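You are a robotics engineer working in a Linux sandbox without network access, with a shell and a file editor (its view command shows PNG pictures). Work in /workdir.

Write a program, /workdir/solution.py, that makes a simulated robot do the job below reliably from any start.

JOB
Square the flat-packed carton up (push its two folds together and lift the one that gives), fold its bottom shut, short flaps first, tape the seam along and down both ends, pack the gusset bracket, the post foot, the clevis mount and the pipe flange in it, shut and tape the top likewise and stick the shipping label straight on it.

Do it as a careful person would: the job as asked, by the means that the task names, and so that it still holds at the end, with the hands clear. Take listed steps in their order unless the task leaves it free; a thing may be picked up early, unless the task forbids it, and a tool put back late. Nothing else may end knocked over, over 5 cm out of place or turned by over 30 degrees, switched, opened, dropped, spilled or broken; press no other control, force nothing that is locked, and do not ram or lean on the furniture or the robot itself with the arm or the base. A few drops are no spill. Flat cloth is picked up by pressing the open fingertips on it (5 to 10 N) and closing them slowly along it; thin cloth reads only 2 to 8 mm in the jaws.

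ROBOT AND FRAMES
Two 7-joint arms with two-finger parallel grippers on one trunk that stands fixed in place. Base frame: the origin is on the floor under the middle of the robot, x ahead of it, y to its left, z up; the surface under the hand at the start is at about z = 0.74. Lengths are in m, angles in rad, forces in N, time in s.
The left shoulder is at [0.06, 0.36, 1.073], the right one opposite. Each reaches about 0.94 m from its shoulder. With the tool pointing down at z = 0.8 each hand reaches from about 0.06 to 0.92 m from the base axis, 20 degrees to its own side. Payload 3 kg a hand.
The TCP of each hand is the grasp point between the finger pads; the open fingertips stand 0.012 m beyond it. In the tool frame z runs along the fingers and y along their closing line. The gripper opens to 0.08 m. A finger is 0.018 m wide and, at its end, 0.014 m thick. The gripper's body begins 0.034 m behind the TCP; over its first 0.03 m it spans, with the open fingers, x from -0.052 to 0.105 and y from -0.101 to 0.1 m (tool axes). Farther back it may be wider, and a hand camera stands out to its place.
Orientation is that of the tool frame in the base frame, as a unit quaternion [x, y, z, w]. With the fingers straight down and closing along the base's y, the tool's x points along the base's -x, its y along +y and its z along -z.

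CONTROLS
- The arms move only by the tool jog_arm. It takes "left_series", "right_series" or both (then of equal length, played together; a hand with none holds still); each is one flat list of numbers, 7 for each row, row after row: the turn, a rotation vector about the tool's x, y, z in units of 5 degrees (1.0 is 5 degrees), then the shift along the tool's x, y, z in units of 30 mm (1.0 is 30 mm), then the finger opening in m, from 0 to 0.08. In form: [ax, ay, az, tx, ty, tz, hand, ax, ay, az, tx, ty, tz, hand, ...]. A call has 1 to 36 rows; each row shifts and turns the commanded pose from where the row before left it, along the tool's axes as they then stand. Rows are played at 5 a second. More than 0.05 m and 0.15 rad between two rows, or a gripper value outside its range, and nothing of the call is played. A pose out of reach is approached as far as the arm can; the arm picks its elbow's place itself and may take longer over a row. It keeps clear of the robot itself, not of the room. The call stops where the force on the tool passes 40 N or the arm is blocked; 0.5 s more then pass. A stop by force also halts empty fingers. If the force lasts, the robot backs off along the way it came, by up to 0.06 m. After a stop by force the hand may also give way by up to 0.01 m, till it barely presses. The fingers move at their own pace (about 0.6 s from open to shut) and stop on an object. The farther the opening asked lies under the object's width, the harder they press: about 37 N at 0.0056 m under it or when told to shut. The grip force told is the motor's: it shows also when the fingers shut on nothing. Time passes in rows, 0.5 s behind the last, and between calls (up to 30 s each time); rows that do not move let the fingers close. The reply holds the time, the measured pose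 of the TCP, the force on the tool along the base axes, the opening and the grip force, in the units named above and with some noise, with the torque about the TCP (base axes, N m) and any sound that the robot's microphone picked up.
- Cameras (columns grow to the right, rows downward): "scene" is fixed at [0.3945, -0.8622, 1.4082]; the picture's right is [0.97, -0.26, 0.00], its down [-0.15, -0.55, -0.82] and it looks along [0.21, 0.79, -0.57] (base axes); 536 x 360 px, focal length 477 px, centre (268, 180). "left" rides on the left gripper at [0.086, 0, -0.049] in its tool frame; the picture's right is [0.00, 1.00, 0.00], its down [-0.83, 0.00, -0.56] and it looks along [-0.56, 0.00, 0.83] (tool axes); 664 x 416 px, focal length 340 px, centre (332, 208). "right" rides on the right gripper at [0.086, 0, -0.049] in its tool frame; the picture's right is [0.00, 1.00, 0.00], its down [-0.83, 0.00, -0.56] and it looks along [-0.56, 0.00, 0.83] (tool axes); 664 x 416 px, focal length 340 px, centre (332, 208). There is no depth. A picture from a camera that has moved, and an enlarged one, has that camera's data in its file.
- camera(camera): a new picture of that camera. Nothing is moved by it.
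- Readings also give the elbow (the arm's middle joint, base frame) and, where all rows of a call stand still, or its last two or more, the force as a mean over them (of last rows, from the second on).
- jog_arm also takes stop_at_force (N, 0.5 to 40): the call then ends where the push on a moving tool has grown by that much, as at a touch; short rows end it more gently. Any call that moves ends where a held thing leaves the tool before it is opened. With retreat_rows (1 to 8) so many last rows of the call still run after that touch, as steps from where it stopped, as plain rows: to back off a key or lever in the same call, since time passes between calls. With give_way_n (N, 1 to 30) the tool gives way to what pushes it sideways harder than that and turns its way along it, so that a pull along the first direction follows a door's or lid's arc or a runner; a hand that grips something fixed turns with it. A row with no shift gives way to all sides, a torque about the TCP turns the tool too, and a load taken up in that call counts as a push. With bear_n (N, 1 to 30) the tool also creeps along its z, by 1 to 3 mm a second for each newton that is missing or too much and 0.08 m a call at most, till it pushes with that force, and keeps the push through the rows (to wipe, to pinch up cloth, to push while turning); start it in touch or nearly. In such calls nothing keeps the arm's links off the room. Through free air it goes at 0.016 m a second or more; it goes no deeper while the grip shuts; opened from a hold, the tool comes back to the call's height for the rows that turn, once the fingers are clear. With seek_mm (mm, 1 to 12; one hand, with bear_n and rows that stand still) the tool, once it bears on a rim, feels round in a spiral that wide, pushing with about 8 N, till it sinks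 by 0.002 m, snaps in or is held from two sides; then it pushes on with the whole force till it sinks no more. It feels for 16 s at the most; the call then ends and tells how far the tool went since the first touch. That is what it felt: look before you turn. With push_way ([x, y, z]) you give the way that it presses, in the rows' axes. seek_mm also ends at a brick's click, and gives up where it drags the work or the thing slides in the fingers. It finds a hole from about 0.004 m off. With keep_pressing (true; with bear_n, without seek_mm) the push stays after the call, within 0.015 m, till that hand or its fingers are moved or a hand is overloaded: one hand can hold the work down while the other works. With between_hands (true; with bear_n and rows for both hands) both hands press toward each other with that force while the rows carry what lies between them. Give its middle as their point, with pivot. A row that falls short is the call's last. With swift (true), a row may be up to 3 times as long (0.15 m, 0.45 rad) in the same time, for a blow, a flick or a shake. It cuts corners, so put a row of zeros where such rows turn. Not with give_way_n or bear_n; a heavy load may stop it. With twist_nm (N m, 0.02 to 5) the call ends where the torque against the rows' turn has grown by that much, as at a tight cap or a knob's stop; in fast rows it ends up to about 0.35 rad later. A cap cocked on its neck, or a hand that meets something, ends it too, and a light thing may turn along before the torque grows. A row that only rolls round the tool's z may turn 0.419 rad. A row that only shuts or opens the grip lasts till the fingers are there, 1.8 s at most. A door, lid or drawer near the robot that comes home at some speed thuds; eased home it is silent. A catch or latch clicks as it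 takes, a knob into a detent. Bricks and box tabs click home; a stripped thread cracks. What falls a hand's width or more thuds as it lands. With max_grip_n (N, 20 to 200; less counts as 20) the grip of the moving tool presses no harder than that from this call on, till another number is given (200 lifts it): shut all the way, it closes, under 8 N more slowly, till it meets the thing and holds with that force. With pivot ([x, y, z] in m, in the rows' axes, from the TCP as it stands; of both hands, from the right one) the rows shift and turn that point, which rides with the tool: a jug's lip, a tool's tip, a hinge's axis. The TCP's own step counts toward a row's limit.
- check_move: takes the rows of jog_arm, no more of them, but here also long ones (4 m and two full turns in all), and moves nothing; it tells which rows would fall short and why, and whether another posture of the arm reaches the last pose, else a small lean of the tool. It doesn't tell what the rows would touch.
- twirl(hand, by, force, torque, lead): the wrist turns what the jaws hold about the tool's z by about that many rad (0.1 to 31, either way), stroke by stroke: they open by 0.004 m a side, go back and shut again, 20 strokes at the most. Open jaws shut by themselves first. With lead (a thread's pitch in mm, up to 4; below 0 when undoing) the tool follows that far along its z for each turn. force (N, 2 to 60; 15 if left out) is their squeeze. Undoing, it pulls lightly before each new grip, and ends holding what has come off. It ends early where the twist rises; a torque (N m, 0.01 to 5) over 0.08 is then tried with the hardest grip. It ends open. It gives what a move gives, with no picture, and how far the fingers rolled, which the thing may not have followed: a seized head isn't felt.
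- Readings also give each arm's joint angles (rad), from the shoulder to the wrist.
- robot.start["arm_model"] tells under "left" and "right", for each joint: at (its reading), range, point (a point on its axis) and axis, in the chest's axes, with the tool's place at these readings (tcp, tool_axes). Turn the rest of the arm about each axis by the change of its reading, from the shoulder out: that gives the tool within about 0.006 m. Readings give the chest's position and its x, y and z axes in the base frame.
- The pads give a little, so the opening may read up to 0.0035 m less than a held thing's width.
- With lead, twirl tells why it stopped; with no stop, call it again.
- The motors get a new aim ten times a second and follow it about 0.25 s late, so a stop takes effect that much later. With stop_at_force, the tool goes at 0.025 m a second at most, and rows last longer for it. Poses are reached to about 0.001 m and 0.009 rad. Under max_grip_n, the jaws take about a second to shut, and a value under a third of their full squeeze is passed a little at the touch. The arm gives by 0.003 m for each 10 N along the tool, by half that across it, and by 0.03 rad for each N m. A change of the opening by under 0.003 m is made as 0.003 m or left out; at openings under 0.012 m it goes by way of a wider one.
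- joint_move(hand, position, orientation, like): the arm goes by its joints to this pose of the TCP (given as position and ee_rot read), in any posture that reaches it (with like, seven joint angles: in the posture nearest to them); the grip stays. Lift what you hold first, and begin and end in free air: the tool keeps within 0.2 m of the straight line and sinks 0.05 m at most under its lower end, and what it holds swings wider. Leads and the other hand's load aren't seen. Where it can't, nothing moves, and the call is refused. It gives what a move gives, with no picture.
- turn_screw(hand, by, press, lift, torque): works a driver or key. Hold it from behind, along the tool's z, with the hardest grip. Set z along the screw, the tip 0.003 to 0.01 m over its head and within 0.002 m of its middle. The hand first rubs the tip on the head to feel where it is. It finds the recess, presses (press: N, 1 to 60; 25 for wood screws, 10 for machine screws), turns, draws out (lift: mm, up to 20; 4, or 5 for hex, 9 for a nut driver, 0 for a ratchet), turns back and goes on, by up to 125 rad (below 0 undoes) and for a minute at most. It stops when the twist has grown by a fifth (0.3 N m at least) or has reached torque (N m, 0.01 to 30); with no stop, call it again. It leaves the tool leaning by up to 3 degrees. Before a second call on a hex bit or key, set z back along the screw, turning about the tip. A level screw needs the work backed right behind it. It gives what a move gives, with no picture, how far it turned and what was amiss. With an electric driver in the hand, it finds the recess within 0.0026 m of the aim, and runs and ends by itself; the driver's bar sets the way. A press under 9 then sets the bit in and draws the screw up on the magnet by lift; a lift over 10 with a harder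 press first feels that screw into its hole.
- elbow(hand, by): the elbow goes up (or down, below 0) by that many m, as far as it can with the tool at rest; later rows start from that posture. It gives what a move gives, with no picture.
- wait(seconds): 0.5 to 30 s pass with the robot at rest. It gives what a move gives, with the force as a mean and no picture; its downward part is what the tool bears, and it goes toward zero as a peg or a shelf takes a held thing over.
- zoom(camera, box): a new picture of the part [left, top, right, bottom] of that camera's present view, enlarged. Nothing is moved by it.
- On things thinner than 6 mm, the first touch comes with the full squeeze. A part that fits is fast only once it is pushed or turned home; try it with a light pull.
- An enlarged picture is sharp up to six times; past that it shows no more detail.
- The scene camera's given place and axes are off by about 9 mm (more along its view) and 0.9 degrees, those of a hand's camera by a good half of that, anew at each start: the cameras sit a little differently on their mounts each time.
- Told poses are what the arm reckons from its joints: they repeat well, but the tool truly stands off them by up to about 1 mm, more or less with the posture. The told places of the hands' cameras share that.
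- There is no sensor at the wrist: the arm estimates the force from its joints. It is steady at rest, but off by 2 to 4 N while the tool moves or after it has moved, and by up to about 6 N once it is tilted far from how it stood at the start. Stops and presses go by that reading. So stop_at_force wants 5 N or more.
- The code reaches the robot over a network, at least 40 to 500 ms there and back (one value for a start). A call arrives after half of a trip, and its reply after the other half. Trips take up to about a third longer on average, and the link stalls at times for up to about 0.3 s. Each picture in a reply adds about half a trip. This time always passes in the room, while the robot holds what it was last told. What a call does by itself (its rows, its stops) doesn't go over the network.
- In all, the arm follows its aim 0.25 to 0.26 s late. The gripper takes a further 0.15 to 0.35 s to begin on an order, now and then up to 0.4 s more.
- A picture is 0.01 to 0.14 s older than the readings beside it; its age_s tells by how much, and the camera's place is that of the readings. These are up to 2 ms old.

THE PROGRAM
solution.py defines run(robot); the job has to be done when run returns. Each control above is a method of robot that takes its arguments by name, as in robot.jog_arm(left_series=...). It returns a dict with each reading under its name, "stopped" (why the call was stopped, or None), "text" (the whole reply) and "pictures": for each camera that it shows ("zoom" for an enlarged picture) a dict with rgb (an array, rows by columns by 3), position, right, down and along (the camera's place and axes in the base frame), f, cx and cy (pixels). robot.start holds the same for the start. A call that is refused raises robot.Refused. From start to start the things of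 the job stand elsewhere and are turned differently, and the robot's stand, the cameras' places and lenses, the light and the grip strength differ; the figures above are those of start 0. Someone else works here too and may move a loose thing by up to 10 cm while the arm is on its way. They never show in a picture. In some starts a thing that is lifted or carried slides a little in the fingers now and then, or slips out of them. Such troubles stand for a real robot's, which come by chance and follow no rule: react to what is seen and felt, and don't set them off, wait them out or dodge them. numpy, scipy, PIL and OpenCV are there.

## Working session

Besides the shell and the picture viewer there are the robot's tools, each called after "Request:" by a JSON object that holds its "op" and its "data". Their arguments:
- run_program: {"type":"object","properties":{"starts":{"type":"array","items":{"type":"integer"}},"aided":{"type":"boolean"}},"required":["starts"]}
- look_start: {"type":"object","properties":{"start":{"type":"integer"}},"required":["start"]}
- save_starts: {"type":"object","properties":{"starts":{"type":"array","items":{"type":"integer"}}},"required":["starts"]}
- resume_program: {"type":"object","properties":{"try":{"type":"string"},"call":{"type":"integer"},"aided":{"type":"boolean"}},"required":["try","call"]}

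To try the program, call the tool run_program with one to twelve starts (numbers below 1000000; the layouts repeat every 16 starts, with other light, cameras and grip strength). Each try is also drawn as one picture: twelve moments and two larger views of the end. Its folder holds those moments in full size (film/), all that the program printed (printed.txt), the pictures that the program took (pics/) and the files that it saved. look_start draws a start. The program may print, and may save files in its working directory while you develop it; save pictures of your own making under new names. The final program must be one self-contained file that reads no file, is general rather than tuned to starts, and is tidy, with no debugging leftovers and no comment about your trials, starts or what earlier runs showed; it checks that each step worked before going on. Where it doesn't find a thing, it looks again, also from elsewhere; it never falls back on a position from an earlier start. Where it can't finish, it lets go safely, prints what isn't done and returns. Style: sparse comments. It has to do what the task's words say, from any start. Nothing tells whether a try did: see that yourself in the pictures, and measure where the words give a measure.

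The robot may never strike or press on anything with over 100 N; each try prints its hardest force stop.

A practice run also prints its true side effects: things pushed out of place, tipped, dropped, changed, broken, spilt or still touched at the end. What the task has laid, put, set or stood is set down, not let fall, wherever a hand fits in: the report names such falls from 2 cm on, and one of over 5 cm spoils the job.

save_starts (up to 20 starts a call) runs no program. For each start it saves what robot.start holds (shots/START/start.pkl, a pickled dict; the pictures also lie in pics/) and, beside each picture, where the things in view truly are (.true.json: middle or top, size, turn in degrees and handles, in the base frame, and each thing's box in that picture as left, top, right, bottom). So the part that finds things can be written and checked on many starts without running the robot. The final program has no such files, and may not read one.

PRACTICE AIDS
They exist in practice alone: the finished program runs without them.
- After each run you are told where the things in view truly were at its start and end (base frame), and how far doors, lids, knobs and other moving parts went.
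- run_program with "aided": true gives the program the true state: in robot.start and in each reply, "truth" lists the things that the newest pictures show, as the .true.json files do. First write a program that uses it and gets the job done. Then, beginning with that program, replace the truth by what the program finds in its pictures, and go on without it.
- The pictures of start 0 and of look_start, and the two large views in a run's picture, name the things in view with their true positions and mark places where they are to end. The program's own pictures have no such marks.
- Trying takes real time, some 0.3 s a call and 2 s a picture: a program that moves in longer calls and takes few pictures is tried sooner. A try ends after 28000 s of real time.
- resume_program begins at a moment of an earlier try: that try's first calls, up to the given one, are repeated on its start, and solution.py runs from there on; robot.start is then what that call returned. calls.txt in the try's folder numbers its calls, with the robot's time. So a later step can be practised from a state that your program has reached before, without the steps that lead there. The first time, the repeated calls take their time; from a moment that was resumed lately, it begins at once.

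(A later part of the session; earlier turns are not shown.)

```bash
cd /workdir && sed -n 620,851p src/40_job.py
```

```text
        hands.withdraw('left')
        if hands.holds('right', HANDLE):
            hands.go(right=(self.box.at(.08, -.15, .1), rot(Z, self.box.yaw) @ frame(Y, X)), tip=roller)
            self.lay_gun()

    def lay_gun(self):
        hands = self.hands
        point, axes = self.gun_grip(self.gun_rest)[0], down(self.gun_rest[2])
        hands.go(right=(point + .3 * Z, axes), turn=6)
        hands.go(right=(point + .08 * Z,), step=.03)
        droop = gun_droop(hands.picture('right'))
        hands.go(right=(point + .02 * Z, axes @ rot(Y, -np.clip(10 if droop is None else droop, -GUN_TILT, 10))), step=.015)
        hands.go(right=(point - .005 * Z,), step=.004, feel=6)
        hands.grip(right=.05)
        hands.go(right=(point + .15 * Z,))

    def shut_and_tape(self):
        self.restore_gun()
        self.restore_box()
        self.fold_long_flaps()
        self.box = self.box.having(90, *SIDES)
        self.follow_box(self.side_view('right', self.box.at(0, 0, -.05)))
        roller = self.take_gun()
        try:
            self.run_tape(roller, self.raise_gun(roller))
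        finally:
            self.put_gun_back(roller)

    def untaped(self, pictures):
        box = self.box
        if min(box.flaps[FRONT], box.flaps[BACK]) < 75:
            return 'the long flaps are not held shut'
        seam = [(along, .002) for along in np.linspace(-.09, .09, 7)]
        if not np.any([tape_shows(picture, box, seam) for picture in pictures], axis=0).all():
            return 'the seam is not taped all along'
        for picture, end in zip(pictures, (-1, 1)):
            if tape_shows(picture, box, [(end * (LONG / 2 + BOARD), -below) for below in (.015, .022, .03)]).sum() < 2:
                return 'the tape does not go down both ends'
        return None

    def shut(self):
        self.shut_short_flaps()
        self.work_on_box(self.shut_and_tape, lambda: [self.box.having(90, *SIDES), self.box.having(45, *SIDES), self.box],
                         self.untaped, times=7)
        self.attempt(self.restore_gun)
        self.restore_box()

    def shut_bottom(self):
        self.spread_until((BACK, FRONT), 110)
        if self.out_of_square():
            self.bend_square()
        self.shut()

    # ------------------------------------------------------------ turning over and packing

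    def take_by_walls(self, point, roll):
        hands, yaw = self.hands, self.box.yaw
        hands.above(**clamp(point, yaw, roll, .03))
        for gap, step in ((.02, .03), (.004, .006), (-.003, .003)):
            hands.both(clamp(point, yaw, roll, gap), step=step, turn=6)

    def shift_box(self):
        """Slides the carton back to the work place between both hands."""
        box = self.box
        start, goal = (at_height(point, box.middle + .015) for point in (box.centre, self.work))
        self.take_by_walls(start, 0)
        self.hands.both(*[clamp(start + (goal - start) * share, box.yaw + (WORK_YAW - box.yaw) * share, 0, -.003)
                          for share in np.linspace(0, 1, 8)], step=.01, turn=4)
        self.hands.both(clamp(goal, WORK_YAW, 0, .004), clamp(goal, WORK_YAW, 0, .025), step=.005)

    def astray(self, pictures=None):
        box = self.box
        return (apart(box.centre, self.work) > .03 or abs(box.yaw - WORK_YAW) > 12) and 'the carton is not on the work place'

    def restore_box(self):
        def expected():
            return Box(self.box.turns, *self.work[:2], WORK_YAW, *self.box.values()[3:]), self.box

        if self.astray() and min(self.box.flaps[FRONT], self.box.flaps[BACK]) > 0:
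            self.work_on_box(self.shift_box, expected, self.astray)

    def quarter_turn(self):
        """The right hand turns the carton a quarter, far end down, about a fingertip of the left one."""
        hands, box = self.hands, self.box
        start, goal, roll = at_height(box.centre, box.middle), at_height(self.work, TABLE + LONG / 2 + BOARD), 55
        if box.turns:
            start += rot(Z, box.yaw) @ vec(-.037, 0, .01)
            goal, roll = self.work + rot(Z, WORK_YAW) @ vec(.01, 0, TABLE + .089), 80

        def poses(point, share, gap=-.003):
            return clamp(point, box.yaw + (WORK_YAW - box.yaw) * share, 90 * share - roll, gap)

        self.take_by_walls(start, -roll)
        hands.both(*[poses(at_height(start + (goal - start) * share, TABLE + .18), share) for share in np.linspace(0, 1, 16)],
                   poses(goal + .01 * Z, 1), step=.015, turn=6)
        hands.both(poses(goal - .001 * Z, 1), step=.004)
        hands.both(poses(goal, 1, .004), poses(goal, 1, .025), step=.005)

    def turn_upright(self):
        def expected():
            states = [Box(n, *self.work[:2], WORK_YAW, 90, *(STRAIGHT if n else SHUT)) for n in range(3)]
            return sorted(states, key=lambda box: abs(box.turns - self.box.turns - .9))

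        self.work = self.packing_place
        while self.box.turns < 2:
            turns = self.box.turns
            self.work_on_box(self.quarter_turn, expected, lambda _: self.box.turns <= turns and 'the carton has not turned')

    def pack_part(self, name):
        hands, kind = self.hands, PARTS[name]
        self.clear_way(name)
        grip = self.choose_grip(name, self.parts[name], self.heights(name, self.box), 'packing')
        self.take_part(name, grip)
        self.follow_box(hands.picture('right'))
        box = self.box
        self.carry(name, (self.parts[name][2] + grip[0], box.yaw - 90), grip[1], box.at(*kind.slot), box.rim + .095,
                   rot(rot(Z, box.yaw) @ Y, -12 * np.sign(kind.slot[0])))
        hands.go(left=(box.at(*kind.slot, .01),), step=.025)
        hands.go(left=(box.at(*kind.slot, -.053),), step=.005, feel=6)
        if hands.pose('left')[0][2] > box.rim - .012:
            raise Trouble(f'the {name} does not go down into the carton')
        hands.grip(left=kind.width + .01)
        self.leave_part(.12)
        del self.parts[name]
        if not self.has_come_in(name):
            raise Trouble(f'the {name} is not in the carton')

    def metal_inside(self):
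        """The share of the carton's floor that is hidden by metal, seen from above."""
        box = self.box
        picture = self.hands.view('left', box.at(0, 0, .27), box.at(0, 0), box.yaw - 90)
        floor = np.array([[box.at(along, across, -.085) for along in np.linspace(-.1, .1, 60)] for across in np.linspace(-.07, .07, 42)])
        return picture.sample(picture.plain(), picture.project(floor)).mean()

    def has_come_in(self, name):
        before, self.filled = self.filled, self.metal_inside()
        if self.filled > before + .03:
            self.packed.append(name)
        return name in self.packed

    def pack(self):
        self.turn_upright()
        self.spread_until((BACK, FRONT), 135)
        self.spread_until((NEAR, FAR), 135)
        self.filled = self.metal_inside()
        for name in PARTS:
            with contextlib.suppress(Trouble):    # there may be more room for it once the others are in
                self.handle(self.pack_part, name)
        for name in PARTS:
            if name not in self.packed:
                self.handle(self.pack_part, name)
        self.look_at_box(self.box)

    # ------------------------------------------------------------ the label

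    def take_label(self):
        hands = self.hands
        near = ('left', at_height(self.label, 1.04) - .15 * X, at_height(self.label, CRATE_TOP), 0)
        self.label = self.seek('label', find_label, [near] + LEFT_VIEWS)
        axes, ahead = slant(self.label[2]), rot(Z, self.label[2]) @ X
        pose = by_tip(at_height(self.label, CRATE_TOP + .0005) - .041 * ahead, axes, FINGERTIP, .04)
        hands.swing('left', pose[0] - .08 * ahead + .2 * Z, axes, elbow=30)
        hands.go(left=shifted(pose, -.06 * ahead, .04), step=.03)
        hands.go(left=pose, step=.01)
        for forward, up, opening in ((.002, .004, .02), (.005, .012, .006), (.006, .015, 0), (.006, .015, 0)):
            with contextlib.suppress(Slip):    # the label comes and goes at the pads till they are shut
                hands.go(left=shifted(pose, forward * ahead + up * Z, opening), step=.004)
        hands.go(left=shifted(pose, .04 * Z), step=.006)
        hands.go(left=shifted(pose, .15 * Z), step=.008)
        if refit(LABEL, self.label, [hands.picture('left')], Picture.paper)[1] > .5:
            hands.grip(left=.04)
            raise Trouble('the label is still on its feeder')

    def lay_label(self):
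        """Its free end touches first and is pressed on by the right hand before the left lets go."""
        hands, box = self.hands, self.box
        across, ahead = LABEL_ACROSS, rot(Z, box.yaw) @ X

        def held(angle, length=.096):
            return by_tip(box.at(.057 - length * cos(angle), across, .002 + length * sin(angle)), slant(box.yaw), FINGERTIP)

        def finger(along, above):
            return by_tip(box.at(along, across, .0135 + above), rot(Z, box.yaw) @ rot(Y, 20) @ down(180), PAD, .035)

        hands.go(left=shifted(held(55), .04 * Z), step=.03)
        hands.go(left=[held(angle) for angle in range(55, 29, -5)] + [held(angle, .095) for angle in (25, 20, 15, 12)], step=.005)
        hands.swing('right', box.at(.15, -.1, .22), finger(0, 0)[1])
        hands.go(right=[finger(.07, .08), finger(.045, .01)], step=.02)
        hands.go(right=[finger(.045, -.004), finger(.045, .006), finger(.015, .006), finger(.015, -.004)], step=.003)
        hands.grip(left=.012)
        point = hands.aim['left'][0]
        hands.go(left=[(point - .02 * ahead,), (point - .05 * ahead + .01 * Z,)], step=.004)
        hands.go(left=(point + rot(Z, box.yaw) @ vec(-.11, .1, .11),), step=.03)
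        for along in (-.015, -.045):
            hands.go(right=[finger(along + .03, .01), finger(along, .01), finger(along, -.004)], step=.004)
        hands.go(right=finger(-.04, .1), step=.02)

    def stick_label(self):
        self.attempt(self.take_label)
        self.lay_label()
        pictures, box = self.look_at_box(self.box), self.box
        label = [LABEL[0] + (box.rim + .002 - CRATE_TOP) * Z]
        place, found = refit(label, (*box.at(0, LABEL_ACROSS)[:2], box.yaw), pictures, Picture.plain, (16, 10, 6, 4, 3))
        if found < .35 or abs(place[2] - box.yaw) > 6:
            raise Trouble('the label does not lie straight on the carton')

    def let_go(self):
        """Puts down a gun that is still held, and takes both hands clear."""
        hands = self.hands
        with contextlib.suppress(Trouble):
            hands.withdraw()
        with contextlib.suppress(Trouble):
            if hands.holds('right', HANDLE) and hands.aim['right'][2] == 0:
                self.lay_gun()
                hands.withdraw()

    def steps(self):
        return [('finding the things', self.survey), ('making room', self.make_room), ('squaring the carton up', self.square_up),
                ('shutting and taping the bottom', self.shut_bottom), ('packing the parts', self.pack),
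                ('shutting and taping the top', self.shut), ('sticking the label on', self.stick_label)]


def run(robot):
    job = Job(robot)
    steps = job.steps()
    try:
        while steps:
            steps[0][1]()
            steps.pop(0)
    except (Trouble, robot.Refused) as trouble:
        print(f'Stopped: {trouble}. Not done: {"; ".join(name for name, _ in steps)}.')
    job.let_go()
```

```bash
cd /workdir && cat src/25_things.py src/28_box.py
```

```text
# ---------------------------------------------------------------- the things and how they are found

LONG, SHORT, BOARD, HALF_WALL, FLAP = .21, .15, .0036, .0505, .075
NEAR, FAR, FRONT, BACK = 180, 0, -90, 90
SIDES = (NEAR, FAR, FRONT, BACK)
STRAIGHT, SHUT = (0, 0, 0, 0), (90, 90, 90, 90)
CRATE_TOP = TABLE + .075


def carton_solids(corner, upper, lower):
    """Walls and flaps round the tube's middle; a flap's angle is 0 in line with its wall and 90 when shut."""
    slant, solids = vec(cos(corner), sin(corner), 0), []
    walls = ((-LONG / 2 * X, -slant, SHORT), (LONG / 2 * X, slant, SHORT),
             (-SHORT / 2 * slant, X, LONG), (SHORT / 2 * slant, -X, LONG))
    for (middle, along, length), top, bottom in zip(walls, upper, lower):
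        axes = np.array([along, np.cross(along, Z), Z])
        hinge = HALF_WALL - (BOARD if length == SHORT else 0)
        solids.append(block((-length / 2, length / 2), (0, BOARD), (-hinge, hinge)) @ axes + middle)
        flap = block((BOARD - length / 2, length / 2 - BOARD), (-BOARD / 2, BOARD / 2), (0, FLAP))
        for end, angle in ((1, top), (-1, bottom)):
            solids.append((flap @ rot(X, -angle) + (0, BOARD / 2, hinge)) * (1, 1, end) @ axes + middle)
    return solids


def along_fold(lying):
    return vec(cos(lying[2]), sin(lying[2]), 0)


def flat_middle(lying):
    return at_height(lying, TABLE) + along_fold(lying) * (LONG + SHORT) / 2


def lying_carton(x, y, yaw, corner=2.):
    """(x, y) is the left fold; yaw points from it to the right fold."""
    along = vec(cos(yaw), sin(yaw), 0)
    middle = vec(x, y, TABLE + BOARD + SHORT / 2 * sin(corner)) + along * (LONG + SHORT * cos(corner)) / 2
    return [solid @ np.array([along, Z, np.cross(along, Z)]) + middle
            for solid in carton_solids(corner, STRAIGHT, STRAIGHT)]


def plate(length, width, height):
    x, y = length / 2, width / 2
    return np.vstack([block((-x, x), (.002 - y, y - .002), (0, height)), block((.002 - x, x - .002), (-y, y), (0, height))])


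def lug(y):
    rim = [(.015 * cos(a), .023 + .015 * sin(a)) for a in range(0, 181, 30)] + [(.015, 0), (-.015, 0)]
    return np.array([(x, y + side, z) for x, z in rim for side in (-.002, .002)])


class Kind:
    """A sort of part: its solids, the turn after which it looks the same, its grip and its place in the carton.

    The hand's yaw is the part's plus `across`; `tilt` raises the hand's camera over the carton's rim."""

    def __init__(self, solids, period, grip, width, across, slot, tilt):
        self.solids, self.period, self.grip, self.width = solids, period, vec(*grip), width
        self.across, self.slot, self.tilt = across, slot, tilt
        self.radius = np.linalg.norm(solids[0][:, :2], axis=1).max()

    def grip_pose(self, place, turn, tilt, rise, play):
        return placed([self.grip], *place)[0] + rise * Z, down(place[2] + turn) @ rot(Y, tilt), self.width + play


PARTS = {
    'gusset bracket': Kind([plate(.06, .048, .003), block((-.03, -.027), (-.024, .024), (0, .038)),
                            np.vstack([block((-.027, .02), (-.0015, .0015), [0]), (-.027, 0, .034)])],
                           360, (-.0285, 0, .038), .048, 0, (.042, -.008), 10),
    'post foot': Kind([plate(.07, .05, .004), block((-.014, .014), (-.014, .014), (0, .038))],
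                      180, (0, 0, .038), .028, 90, (-.042, .04), 15),
    'clevis mount': Kind([plate(.064, .044, .004), lug(-.012), lug(.012)],
                         180, (0, 0, .035), .028, 0, (.042, .035), 15),
    'pipe flange': Kind([cylinder(0, 0, .027, (0, .004)), cylinder(0, 0, .0133, (0, .036))],
                        0, (0, 0, .036), .027, 0, (-.042, -.018), 0),
}
GUN_HANDLE = np.vstack([block((-.149, -.025), (-.0277, -.0063), (.016, .042)),
                        block((-.149, -.025), (-.0237, -.0103), (.012, .046)),
                        block((-.1515, -.0225), (-.0237, -.0103), (.016, .042))])
GUN_HUB = cylinder(.0366, .0103, .0367, (.052, .053))
GUN_RED = [GUN_HANDLE, GUN_HUB]
GUN = [GUN_HANDLE, cylinder(.0366, .0103, .054, (0, .058)), block((-.045, .04), (-.035, .03), (0, .01)),
       np.vstack([cylinder(.141, -.05, .012, (0, .058)), block([.05], (-.045, .04), (0, .058))])]
GUN_GRIP, GUN_ROLL, GUN_ROLLER = vec(-.034, -.017, .033), vec(.0366, .0103, .058), vec(.141, -.05, .029)
GUN_TILT, HANDLE = 11, .022
LABEL = [block((-.057, .057), (-.038, .038), (.0748, .075))]
FEEDER = [block((-.033, .085), (-.06, .06), (0, .075))] + LABEL


def refit(solids, place, pictures, colour, reaches=(10, 6, 4, 3, 3), turns=True):
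    return fit(lambda *pose: placed(solids, *pose), place, (.02, .02, 20 * turns), pictures, colour, reaches)


def best_of(results, least):
    """The best fit's values, or None where none is good enough."""
    values, found = max(results, key=lambda result: result[1], default=(None, 0))
    return values if found >= least else None


def find_flat_carton(pictures, least=.7):
    sheet = [block((0, LONG + SHORT), (-.125, .125), [0])]
    places = search(pictures, Picture.card, sheet, TABLE + .008, range(-177, 0, 3), 1)
    return best_of([fit(lying_carton, place, (.02, .02, 5), pictures, Picture.card) for place in places], least)


def find_gun(pictures):
    places = search(pictures, Picture.scarlet, GUN_RED, TABLE + .048, range(-180, 180, 4), 2)
    place = best_of([refit(GUN_RED, place, pictures, Picture.scarlet) for place in places], .6)
    return place if place is not None and refit([GUN_HUB], place, pictures, Picture.scarlet, (3, 3), False)[1] > .5 else None


def gun_droop(picture):
    """How far the held gun has turned nose down in the fingers, from where its handle's edges converge."""
    rows = np.arange(150, 330, 3)
    patches = cv2.connectedComponents((picture.scarlet() > .2).astype('u1'))[1][rows]
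    handle = patches == np.bincount(patches[:, 270:400].ravel(), minlength=2)[1:].argmax() + 1
    widths = handle.shape[1] - handle.argmax(axis=1) - handle[:, ::-1].argmax(axis=1)
    slope, offset = np.polyfit(rows, widths, 1)
    if slope > -.05 or np.std(widths - slope * rows - offset) > 6:
        return None
    ray = (0, (-offset / slope - picture.centre[1]) / picture.focal, 1)
    ray = CAMERA_AXES @ Rotation.from_rotvec(picture.camera.mount[3:6]).apply(ray)
    return heading((-ray[0], ray[2]))


def find_label(pictures):
    places = search(pictures, Picture.paper, LABEL, TABLE + .075, range(-90, 90, 5), 4)
    return best_of([refit(LABEL, place, pictures, Picture.paper) for place in places], .55)


def find_parts(pictures, names, on_table):
    """Where the named parts stand; every metal patch on the table is tried as each of them."""
    tried = []
    for x, y, _ in search(pictures, Picture.metal, [cylinder(0, 0, .031, [0])], TABLE + .006, [0], 12):
        for name in names if on_table(x, y) else ():
            kind = PARTS[name]
            rough = [refit(kind.solids, (x, y, yaw), pictures, Picture.metal, (12, 7, 4), kind.period > 0)
                     for yaw in range(0, kind.period or 1, 30)]
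            tried.append((name, *refit(kind.solids, best_of(rough, 0), pictures, Picture.metal, (4, 3, 3), kind.period > 0)))
    found = {}
    for name, place, share in sorted(tried, key=lambda trial: -trial[2]):
        if share > .42 and name not in found and all(apart(place, other) > .035 for other in found.values()):
            found[name] = place
    return found


def find_edge(pictures):
    """The x of the table's front edge."""
    bare = from_above(pictures, Picture.bare, TABLE).min(axis=0).filled(0)[:, abs(MAP[0, :, 1] + .15) < .5]
    share = bare.mean(axis=1)
    return MAP[4 + np.argmax(share[5:] - share[:-5]) - 1, 0, 0]


def find_crates(pictures):
    """The cells of the map that are blue both at the crates' foot and at their rim."""
    foot, rim = (from_above(pictures, Picture.blue, z).min(axis=0).filled(1) > .4 for z in (TABLE, CRATE_TOP))
    return cv2.dilate(cv2.erode((foot & rim).astype('u1'), np.ones((3, 3))), np.ones((7, 7))) > 0


# ---------------------------------------------------------------- the standing carton and the room round it

PAD = vec(0, 0, .003)
FINGERTIP = vec(0, 0, .012)


class Box:
    """The opened carton. It stands bottom up (0), on its end (1) or upright (2), by the quarter turns made."""

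    def __init__(self, turns, x, y, yaw, corner=90., *flaps):
        self.turns, self.centre, self.yaw, self.corner = turns, vec(x, y, 0), yaw, corner
        self.flaps = dict(zip(SIDES, flaps or STRAIGHT))
        self.middle = TABLE + (FLAP + HALF_WALL, LONG / 2 + BOARD, HALF_WALL + BOARD / 2)[turns]
        self.rim = self.middle + HALF_WALL + .0008

    def values(self):
        return vec(*self.centre[:2], self.yaw, self.corner, *self.flaps.values())

    def having(self, angle, *sides):
        box = Box(self.turns, *self.values())
        box.flaps.update(dict.fromkeys(sides, angle))
        return box

    def solids(self):
        axes = rot(Z, self.yaw) @ rot(Y, -90 * (self.turns == 1))
        solids = carton_solids(self.corner, self.flaps.values(), SHUT if self.turns else STRAIGHT)
        return [solid @ axes.T + at_height(self.centre, self.middle) for solid in solids]

    def at(self, along, across, above=0.):
        return self.centre + rot(Z, self.yaw) @ vec(along, across, self.rim + above)

    def on_flap(self, side, angle, out, gap=0., lean=20, opening=.06, along=0., face=1):
        """Both fingertips against a flap at this angle, `out` from its hinge, on its outer face (1) or inner (-1)."""
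        turn = rot(Z, self.yaw + side + 180)
        half, lower = (LONG / 2, BOARD) if side in (NEAR, FAR) else (SHORT / 2, 0)
        point = vec(-half - BOARD / 2, along, self.rim - lower) + rot(Y, angle) @ vec(-face * (.012 + gap), 0, out)
        return by_tip(self.centre + turn @ point, turn @ rot(Y, -lean) @ down(), PAD, opening)


def clamp(point, yaw, roll, gap):
    """Two fingertips of the right hand and one of the left at the carton's long walls, either side of the point."""
    turn, level = rot(Z, yaw), rot(Y, 70) @ down()
    across = turn @ Y * (SHORT / 2 + BOARD + gap)
    return {'right': by_tip(point - across, turn @ rot(Y, roll) @ rot(Z, -90) @ level, vec(.009, 0, .012), .06),
            'left': by_tip(point + across, turn @ rot(Z, 102) @ level, vec(.009, -.012, .012), 0)}


def card_middle(pictures, z):
    """The middle of the largest patch that every picture shows as card on the level z."""
    card = from_above(pictures, Picture.card, z)
    card = (card.min(axis=0).filled(0) > .5) & (card.count(axis=0) > 1)
    patches = cv2.connectedComponents(card.astype('u1'))[1]
    largest = patches == np.bincount(patches.ravel(), minlength=2)[1:].argmax() + 1
    return MAP[largest].mean(axis=0) if largest.any() else vec(0, 0)


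def find_lying(pictures, expected):
    def fitted(start):
        guess = rough_fit(lying_carton, start, (.08, .08, 25, 35), pictures, Picture.card)
        return fit(lying_carton, guess, (.02, .02, 5, 10), pictures, Picture.card)

    results = [fitted(expected)]
    if results[0][1] < .6:
        shift = card_middle(pictures, TABLE + .01) - flat_middle(expected)[:2]
        results.append(fitted(expected + (*shift, 0, 0)))
    return best_of(results, .6)


def find_box(pictures, expected):
    """The expected states are tried where they are expected and then where the card shows."""
    def fitted(turns, start):
        def shape(*values):
            return Box(turns, *values).solids()
        guess = rough_fit(shape, start, (.06, .06, 20, 30 * (turns == 0), 70, 70, 70, 70), pictures, Picture.card)
        values, found = fit(shape, guess, (.02, .02, 5, 10, 10, 10, 10, 10), pictures, Picture.card)
        return Box(turns, *values), found

    results = []
    for box in expected:
        results.append(fitted(box.turns, box.values()))
        if results[-1][1] > .85:
            break
    if best_of(results, .6) is None:
        results = [fitted(box.turns, vec(*card_middle(pictures, box.middle), box.yaw + turn, *box.values()[3:]))
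                   for box in expected[:2] for turn in (0, -45, 45)]
    return best_of(results, .6)


def tape_shows(picture, box, spots):
    """For each spot (along, above) on the carton's centre line, whether it is redder or shinier than the card beside it."""
    lanes = -.01, 0, .01, -.05, -.04, .04, .05
    pixels = picture.project(np.array([[box.at(along, across, above) for across in lanes] for along, above in spots]))
    samples = np.array([picture.sample(image, pixels) for image in (picture.red, picture.light, picture.warm)])
    red, light, warm = np.median(samples[..., :3], axis=2) - np.median(samples[..., 3:], axis=2)
    return (red + .15 * np.clip(light, 0, .25) > .05) | (warm > .16)


def under_flap(angle, lean, out):
    """How far from the hinge the fingertips must stay for the fingers to clear the edge of a spread flap."""
    wedge = -angle - lean
    return max(out, FLAP - (.012 * cos(wedge) - .0085) / sin(wedge)) if wedge > 3 else out


def relief(crates, solids):
    """The heights of everything on the table, a little widened."""
    heights = np.where(crates, CRATE_TOP, TABLE)
    for solid in solids:
        heights = np.maximum(heights, stencil([solid], MAP[0, 0], heights.shape) * solid[:, 2].max())
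    return cv2.dilate(heights, np.ones((3, 3)))


def clearance(heights):
    """How far each cell is from the nearest thing."""
    return cv2.distanceTransform((heights <= TABLE).astype('u1'), cv2.DIST_L2, 3) * CELL


def hand_points(opening, margin=0.):
    """Points on the underside of a hand, in its tool frame."""
    across, both = np.linspace(-.1 - margin, .1 + margin, 21), vec(-1, 1)
    return np.vstack([block((-.022 - margin, 0, .022 + margin), across, [-.036]), block(both * (.033 + margin), across, (-.052, -.1)),
                      block([-.052 - margin], (-.017, 0, .017), [-.04]),
                      block((.06, .075, .09, .105 + margin), (-.022, 0, .022), (-.035, -.06, -.08)),
                      block((-.009, .009), np.outer(both, opening / 2 + vec(0, .007, .014 + margin)).ravel(), [.012]),
                      block((-.01, .01), both * (opening / 2 + .021 + margin), [-.02])])


def headroom(heights, pose, margin=.003):
    points = hand_points(pose[2], margin) @ pose[1].T + pose[0]
    return np.min(points[:, 2] - heights[cell(points)])
```

```bash
cd /workdir && cat src/20_vision.py; cat sh.py; cat lg.sh
```

```text
# ---------------------------------------------------------------- pictures and outline fitting

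class Camera:
    """What is learned about a camera: its colour of the bare table and its error (shift, turn, its arm's offset)."""
    SPREAD = .005, .005, .009, .007, .007, .007, .0012, .0012

    def __init__(self):
        self.mount = np.zeros(8)
        self.tint = None


class Picture:
    def __init__(self, shot, camera):
        self.camera = camera
        self.rgb = shot['rgb']
        self.focal, self.centre = shot['f'], vec(shot['cx'], shot['cy']) - .5
        self.told = vec(*shot['position']), np.column_stack([shot['right'], shot['down'], shot['along']])
        smooth = cv2.GaussianBlur(self.rgb.astype('f4'), (0, 0), .8)
        log, clipped = np.log(smooth + 6), ramp(smooth, 243, 250)
        self.light, warm, red = log[..., 1], log[..., 0] - log[..., 2], log[..., 0] - log[..., 1]
        if camera.tint is None:
            camera.tint = self.table_tint(warm, red, clipped.max(axis=2))
        warm, self.red = warm - camera.tint[0], red - camera.tint[1]
        # Where the table is overexposed it reads too pale.
        table_blue = np.percentile(smooth[..., 2][abs(warm) <= max(.04, abs(warm).min())], 90)
        warm += clipped[..., 0] * np.maximum(.45 * warm - 1.45 * self.red, 0)
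        self.warm = warm + clipped[..., 1] * ramp(smooth[..., 2] / table_blue, 1.3, 1.2) * np.maximum(-warm, 0)

    def table_tint(self, warm, red, clipped):
        """The palest of the common colours where the table must be; the other one is the card's."""
        pixels = self.project(block(np.arange(.56, .76, .003), np.arange(-.65, .3, .003), [TABLE]))
        warm, red, clipped, light = (self.sample(image, pixels[self.shows(pixels)]) for image in (warm, red, clipped, self.light))
        pale = (light > np.percentile(light, 90) - .5) & (warm > -.2) & (clipped < .5)
        pale &= warm < np.percentile(warm[pale], 15) + .2
        count, bins = np.histogram(warm[pale], np.arange(-.2, .5, .01))
        table = pale & (abs(warm - bins[np.convolve(count, [1, 2, 3, 2, 1], 'same').argmax()] - .005) < .03)
        return float(np.median(warm[table])), float(np.median(red[table]))

    def pose(self):
        (position, axes), mount = self.told, self.camera.mount
        return position + axes @ mount[:3] + at_height(mount[6:], 0), axes @ Rotation.from_rotvec(mount[3:6]).as_matrix()

    def project(self, points):
        position, axes = self.pose()
        local = (points - position) @ axes
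        return self.centre + self.focal * local[..., :2] / np.maximum(local[..., 2:], .01)

    def on_level(self, pixels, z):
        position, axes = self.pose()
        flat = (np.asarray(pixels, float) - self.centre) / self.focal
        rays = flat @ axes[:, :2].T + axes[:, 2]
        return position + rays * (z - position[2]) / np.minimum(rays[..., 2:], -1e-3)

    def shows(self, pixels, margin=3):
        height, width = self.light.shape
        u, v = pixels[..., 0], pixels[..., 1]
        aside, below = np.moveaxis((pixels - self.centre) / self.focal, -1, 0)
        fingers = (below > .27) & (abs(aside) > .3) & (abs(aside) < .9)
        return (u > margin) & (u < width - margin) & (v > margin) & (v < height - margin) & ~fingers

    def sample(self, image, pixels):
        grid = np.atleast_2d(np.moveaxis(pixels, -1, 0)[0]).shape
        where = np.ascontiguousarray(pixels.reshape(*grid, 2), 'f4')
        values = cv2.remap(image, where, None, cv2.INTER_LINEAR, borderMode=cv2.BORDER_REPLICATE)
        return values.reshape(pixels.shape[:-1])

    def card(self):
        return ramp(self.warm, 0, .4) * ramp(self.red, .55, .4)

    def plain(self):
        return ramp(self.warm, .35, .05)

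    def metal(self):
        return np.maximum(ramp(self.warm, 0, -.12) * ramp(self.warm, -.7, -.5), self.glare())

    def glare(self):
        return ramp(self.rgb.min(axis=2).astype('f4'), 240, 252)

    def scarlet(self):
        return ramp(self.red - .55 * self.warm, .05, .3) * ramp(self.red, .2, .5)

    def blue(self):
        return ramp(self.warm, -.6, -.9)

    def bare(self):
        return ramp(abs(self.warm), .13, .04)

    def paper(self):
        usual = np.median(self.light[abs(self.warm) <= max(.04, abs(self.warm).min())])
        white = np.maximum(ramp(self.warm, 0, -.07) * ramp(np.exp(self.light - usual), .5, 1.3), self.glare())
        return cv2.morphologyEx(white.astype('f4'), cv2.MORPH_CLOSE, np.ones((5, 5)))


def ramp(values, zero, one):
    return np.clip((values - zero) / (one - zero), 0, 1)


def outline(picture, solids, spacing=4):
    """Points on the joint silhouette of convex solids: vertex pairs, shares between them, outward normals."""
    pixels = picture.project(np.vstack(solids))
    starts = np.cumsum([0] + [len(solid) for solid in solids])
    hulls = [a + cv2.convexHull(pixels[a:b].astype('f4'), returnPoints=False)[:, 0] for a, b in zip(starts, starts[1:])]
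    first, second = np.concatenate(hulls), np.concatenate([np.roll(hull, -1) for hull in hulls])
    sides = pixels[second] - pixels[first]
    lengths = np.linalg.norm(sides, axis=1) + 1e-9
    normals = np.column_stack([sides[:, 1], -sides[:, 0]]) / lengths[:, None]
    counts = np.diff(np.round(np.r_[0, np.cumsum(np.minimum(lengths, 900))] / spacing)).astype(int)
    side = np.repeat(np.arange(len(first)), counts)
    share = np.concatenate([(np.arange(n) + .5) / max(n, 1) for n in counts])
    points = pixels[first[side]] + sides[side] * share[:, None]
    beyond = (points + .02 * normals[side]) @ normals.T - np.sum(pixels[first] * normals, axis=1)
    cover = np.maximum.reduceat(beyond, np.cumsum([0] + [len(hull) for hull in hulls[:-1]]), axis=1)
    keep = (cover > 0).all(axis=1) & picture.shows(points)
    return first[side[keep]], second[side[keep]], share[keep, None], normals[side[keep]]


def find_edges(picture, image, points, normals, reach):
    """Along each normal, how far off the image steps down, and by how much."""
    steps = np.arange(-reach - 3, reach + 3.1, .5)
    profile = picture.sample(image, points[:, None] + normals[:, None] * steps[:, None])
    kernel = np.float32([[1, 1, 1, 1, .8, .5, 0, -.5, -.8, -1, -1, -1, -1]]) / 5.3
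    drop = cv2.filter2D(profile, -1, kernel)
    best = 6 + (drop * np.exp(-.3 * (steps / reach) ** 2))[:, 6:-6].argmax(axis=1)
    before, peak, after = (drop[np.arange(len(best)), best + k] for k in (-1, 0, 1))
    fine = np.clip((after - before) / np.maximum(4 * peak - 2 * before - 2 * after, 1e-6), -.5, .5)
    return steps[best] + .5 * fine, peak


def fit(shape, guess, spread, pictures, colour, reaches=(12, 8, 5, 3, 3), cameras=()):
    """Fits shape(*values) to the outlines in the pictures, and with it the mounts of the given cameras.

    Gives the values and the share of the outline that was found where they put it."""
    size = len(guess)
    prior = np.concatenate([guess] + [np.zeros(8) for _ in cameras])
    spread = np.concatenate([spread] + [Camera.SPREAD for _ in cameras])
    values = np.concatenate([guess] + [camera.mount for camera in cameras]).astype(float)
    images = [colour(picture) for picture in pictures]
    free = np.flatnonzero(spread)

    def positions(values, marks):
        for k, camera in enumerate(cameras):
            camera.mount = values[size + 8 * k:size + 8 * k + 8]
        corners = np.vstack(shape(*values[:size]))
        return [picture.project(corners[a] + (corners[b] - corners[a]) * share)
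                for picture, (a, b, share, _) in zip(pictures, marks)]

    def across(values, marks):
        return np.concatenate([np.sum(p * mark[3], axis=1) for p, mark in zip(positions(values, marks), marks)])

    found = 0.
    for reach in reaches:
        marks = [outline(picture, shape(*values[:size])) for picture in pictures]
        edges = [find_edges(picture, image, points, mark[3], reach) for picture, image, points, mark
                 in zip(pictures, images, positions(values, marks), marks) if len(points)]
        if not edges:
            return values[:size], 0.
        miss, strength = np.hstack(edges)
        now = across(values, marks)
        slopes = np.column_stack([across(values + np.eye(len(values))[k] * spread[k] / 100, marks) - now
                                  for k in free]) * 100
        change = np.zeros(len(free))
        for scale in (reach / 2, reach / 3, reach / 4, reach / 4):
            weight = ramp(strength, .15, .5) / (1 + ((miss - slopes @ change) / scale) ** 2) ** 2 / scale ** 2 / 4
            weighted = slopes.T * weight
            change = np.linalg.solve(weighted @ slopes + np.eye(len(free)),
                                     weighted @ miss - (values - prior)[free] / spread[free])
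        values[free] += change * spread[free]
        found = np.mean((strength > .25) & (abs(miss - slopes @ change) < 1.5))
        positions(values, marks)
    corners = np.vstack(shape(*values[:size]))
    return values[:size], found * max(picture.shows(picture.project(corners)).mean() for picture in pictures)


def rough_fit(shape, guess, spans, pictures, colour):
    """Varies one value after another within its span until the shape covers the colour best."""
    images = [cv2.resize(colour(picture) - .5, None, fx=.5, fy=.5, interpolation=cv2.INTER_AREA) for picture in pictures]

    def cover(values):
        total, solids = 0., shape(*values)
        for picture, image in zip(pictures, images):
            mask = np.zeros(image.shape, 'u1')
            for solid in solids:
                cv2.fillConvexPoly(mask, cv2.convexHull((picture.project(solid) * 4).astype('i4')), 1, shift=3)
            total += image[mask > 0].sum()
        return total - 25 * np.sum(abs(values - guess)[free] / np.array(spans)[free])

    values, free = np.array(guess, float), np.flatnonzero(spans)
    for scale in (1, .6, .3, .15):
        for k in free:
            values = max((values + np.eye(len(values))[k] * spans[k] * scale * n for n in np.linspace(-1, 1, 9)), key=cover)
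    return values


CELL = .003
MAP = np.stack(np.meshgrid(np.arange(.2, 1.1, CELL), np.arange(-.9, .6, CELL), indexing='ij'), -1)


def cell(points):
    index = np.round((points[..., :2] - MAP[0, 0]) / CELL).astype(int)
    return np.clip(index[..., 0], 0, MAP.shape[0] - 1), np.clip(index[..., 1], 0, MAP.shape[1] - 1)


def from_above(pictures, colour, z):
    """The pictures' colour laid on the level z; NaN where a picture doesn't show it."""
    layers = []
    for picture in pictures:
        pixels = picture.project(np.dstack([MAP, np.full(MAP.shape[:2], z)]))
        layers.append(np.ma.masked_where(~picture.shows(pixels), picture.sample(colour(picture), pixels)))
    return np.ma.array(layers)


def stencil(solids, origin, shape):
    mask = np.zeros(shape, 'u1')
    for solid in solids:
        corners = np.round((solid[:, 1::-1] - origin[::-1]) / CELL * 8).astype('i4')
        cv2.fillConvexPoly(mask, cv2.convexHull(corners), 1, shift=3)
    return mask


def search(pictures, colour, solids, z, yaws, count):
    """The likeliest places (x, y, yaw) of a flat outline on the level z."""
    view = from_above(pictures, colour, z).mean(axis=0).filled(0).astype('f4')
    radius = int(max(np.linalg.norm(solid[:, :2], axis=1).max() for solid in solids) / CELL)
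    rim = 3 + radius // 20
    half, brush = radius + rim + 2, np.ones((2 * rim + 1,) * 2)
    scores = []
    for yaw in yaws:
        mask = stencil(placed(solids, 0, 0, yaw), -vec(half, half) * CELL, (2 * half + 1,) * 2)
        inner, outer = mask - cv2.erode(mask, brush), cv2.dilate(mask, brush) - mask
        scores.append(cv2.filter2D(view, -1, inner / inner.sum() - outer / outer.sum()))
    best, places = np.max(scores, axis=0), []
    for _ in range(count):
        spot = np.unravel_index(best.argmax(), best.shape)
        if best[spot] < .25:
            break
        places.append(vec(*MAP[spot], yaws[np.argmax([score[spot] for score in scores])]))
        best[np.linalg.norm(MAP - MAP[spot], axis=2) < .04] = 0
    return places
"""load shots of a dev run"""
import sys,glob,pickle,os
sys.path.insert(0,'/workdir')
for f in sorted(glob.glob('/workdir/src/*.py')): exec(open(f).read())
np.set_printoptions(suppress=True,linewidth=200)
def alive(o):
    if isinstance(o,tuple) and len(o)==3 and isinstance(o[0],str) and o[0]=='OBJ':
        x=object.__new__(globals()[o[1]]); x.__dict__=alive(o[2]); o[1]=='Camera' and setattr(x,'mount',np.r_[x.mount,0,0][:8]); return x
    return {k:alive(v) for k,v in o.items()} if isinstance(o,dict) else o
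def load(run):
    d=pickle.load(open(glob.glob('/workdir/runs/%s'%run)[0]+'/shots.pkl','rb')); cams=alive(d['cameras']); S={}
    for s in d['shots']:
        s['pic']['rgb']=cv2.imdecode(s['pic']['rgb'],1); S[s['n']]=s
        s['get']=lambda s=s: Picture({k:(float(v) if k in('f','cx','cy') else v) for k,v in s['pic'].items()},cams[s['cam']])
        s['T']={t['name']:t for t in s['truth'] or []}
    return S
def state(run,n):
    import zlib
    return alive(pickle.loads(zlib.decompress(pickle.load(open(glob.glob('/workdir/runs/%s'%run)[0]+'/states.pkl','rb'))[n][1])))
def draw(p,solids,col=(255,0,255),im=None):
    im=p.rgb.copy() if im is None else im; a,b,s,n=outline(p,solids,3); V=np.vstack(solids)
    for u,v in p.project(V[a]+(V[b]-V[a])*s): cv2.circle(im,(int(round(u)),int(round(v))),0,col,-1)
    return im
def show(ims,cols=2,sc=1):
    ims=[cv2.resize(np.dstack([np.clip(i*255,0,255).astype('u1')]*3) if i.ndim==2 else i,None,fx=sc,fy=sc,interpolation=cv2.INTER_AREA if sc<1 else cv2.INTER_CUBIC) for i in ims]
    h=max(i.shape[0] for i in ims); w=max(i.shape[1] for i in ims); M=np.zeros((h*((len(ims)+cols-1)//cols),w*cols,3),'u1')
    for k,i in enumerate(ims): M[k//cols*h:k//cols*h+i.shape[0],k%cols*w:k%cols*w+i.shape[1]]=i
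    cv2.imwrite('/workdir/tmp/a.png',M[...,::-1])
def true_box(s,turns):
    T=s['T']; C='flat-packed carton'
    if C not in T or C+' back wall' not in T: return None
    c=np.mean([T[C]['centre'],T[C+' back wall']['centre']],0); d=np.subtract(T[C+' back wall']['centre'],T[C]['centre'])
    return c,d
#!/bin/bash
# lg.sh run [regex] : troubles and ends of a batch
for d in /workdir/runs/$1*; do echo "== ${d##*/}"; grep -E "${2:-leant|!!|STOPPED|DONE|Error|limit|reach|blocked|thud|  Q |  E |droop|  F |left the|slid }" $d/log.txt | cut -c1-${W:-170} | head -${N:-14}; grep -vE "^Stopped" $d/printed.txt | cut -c1-120 | head -5; done
```

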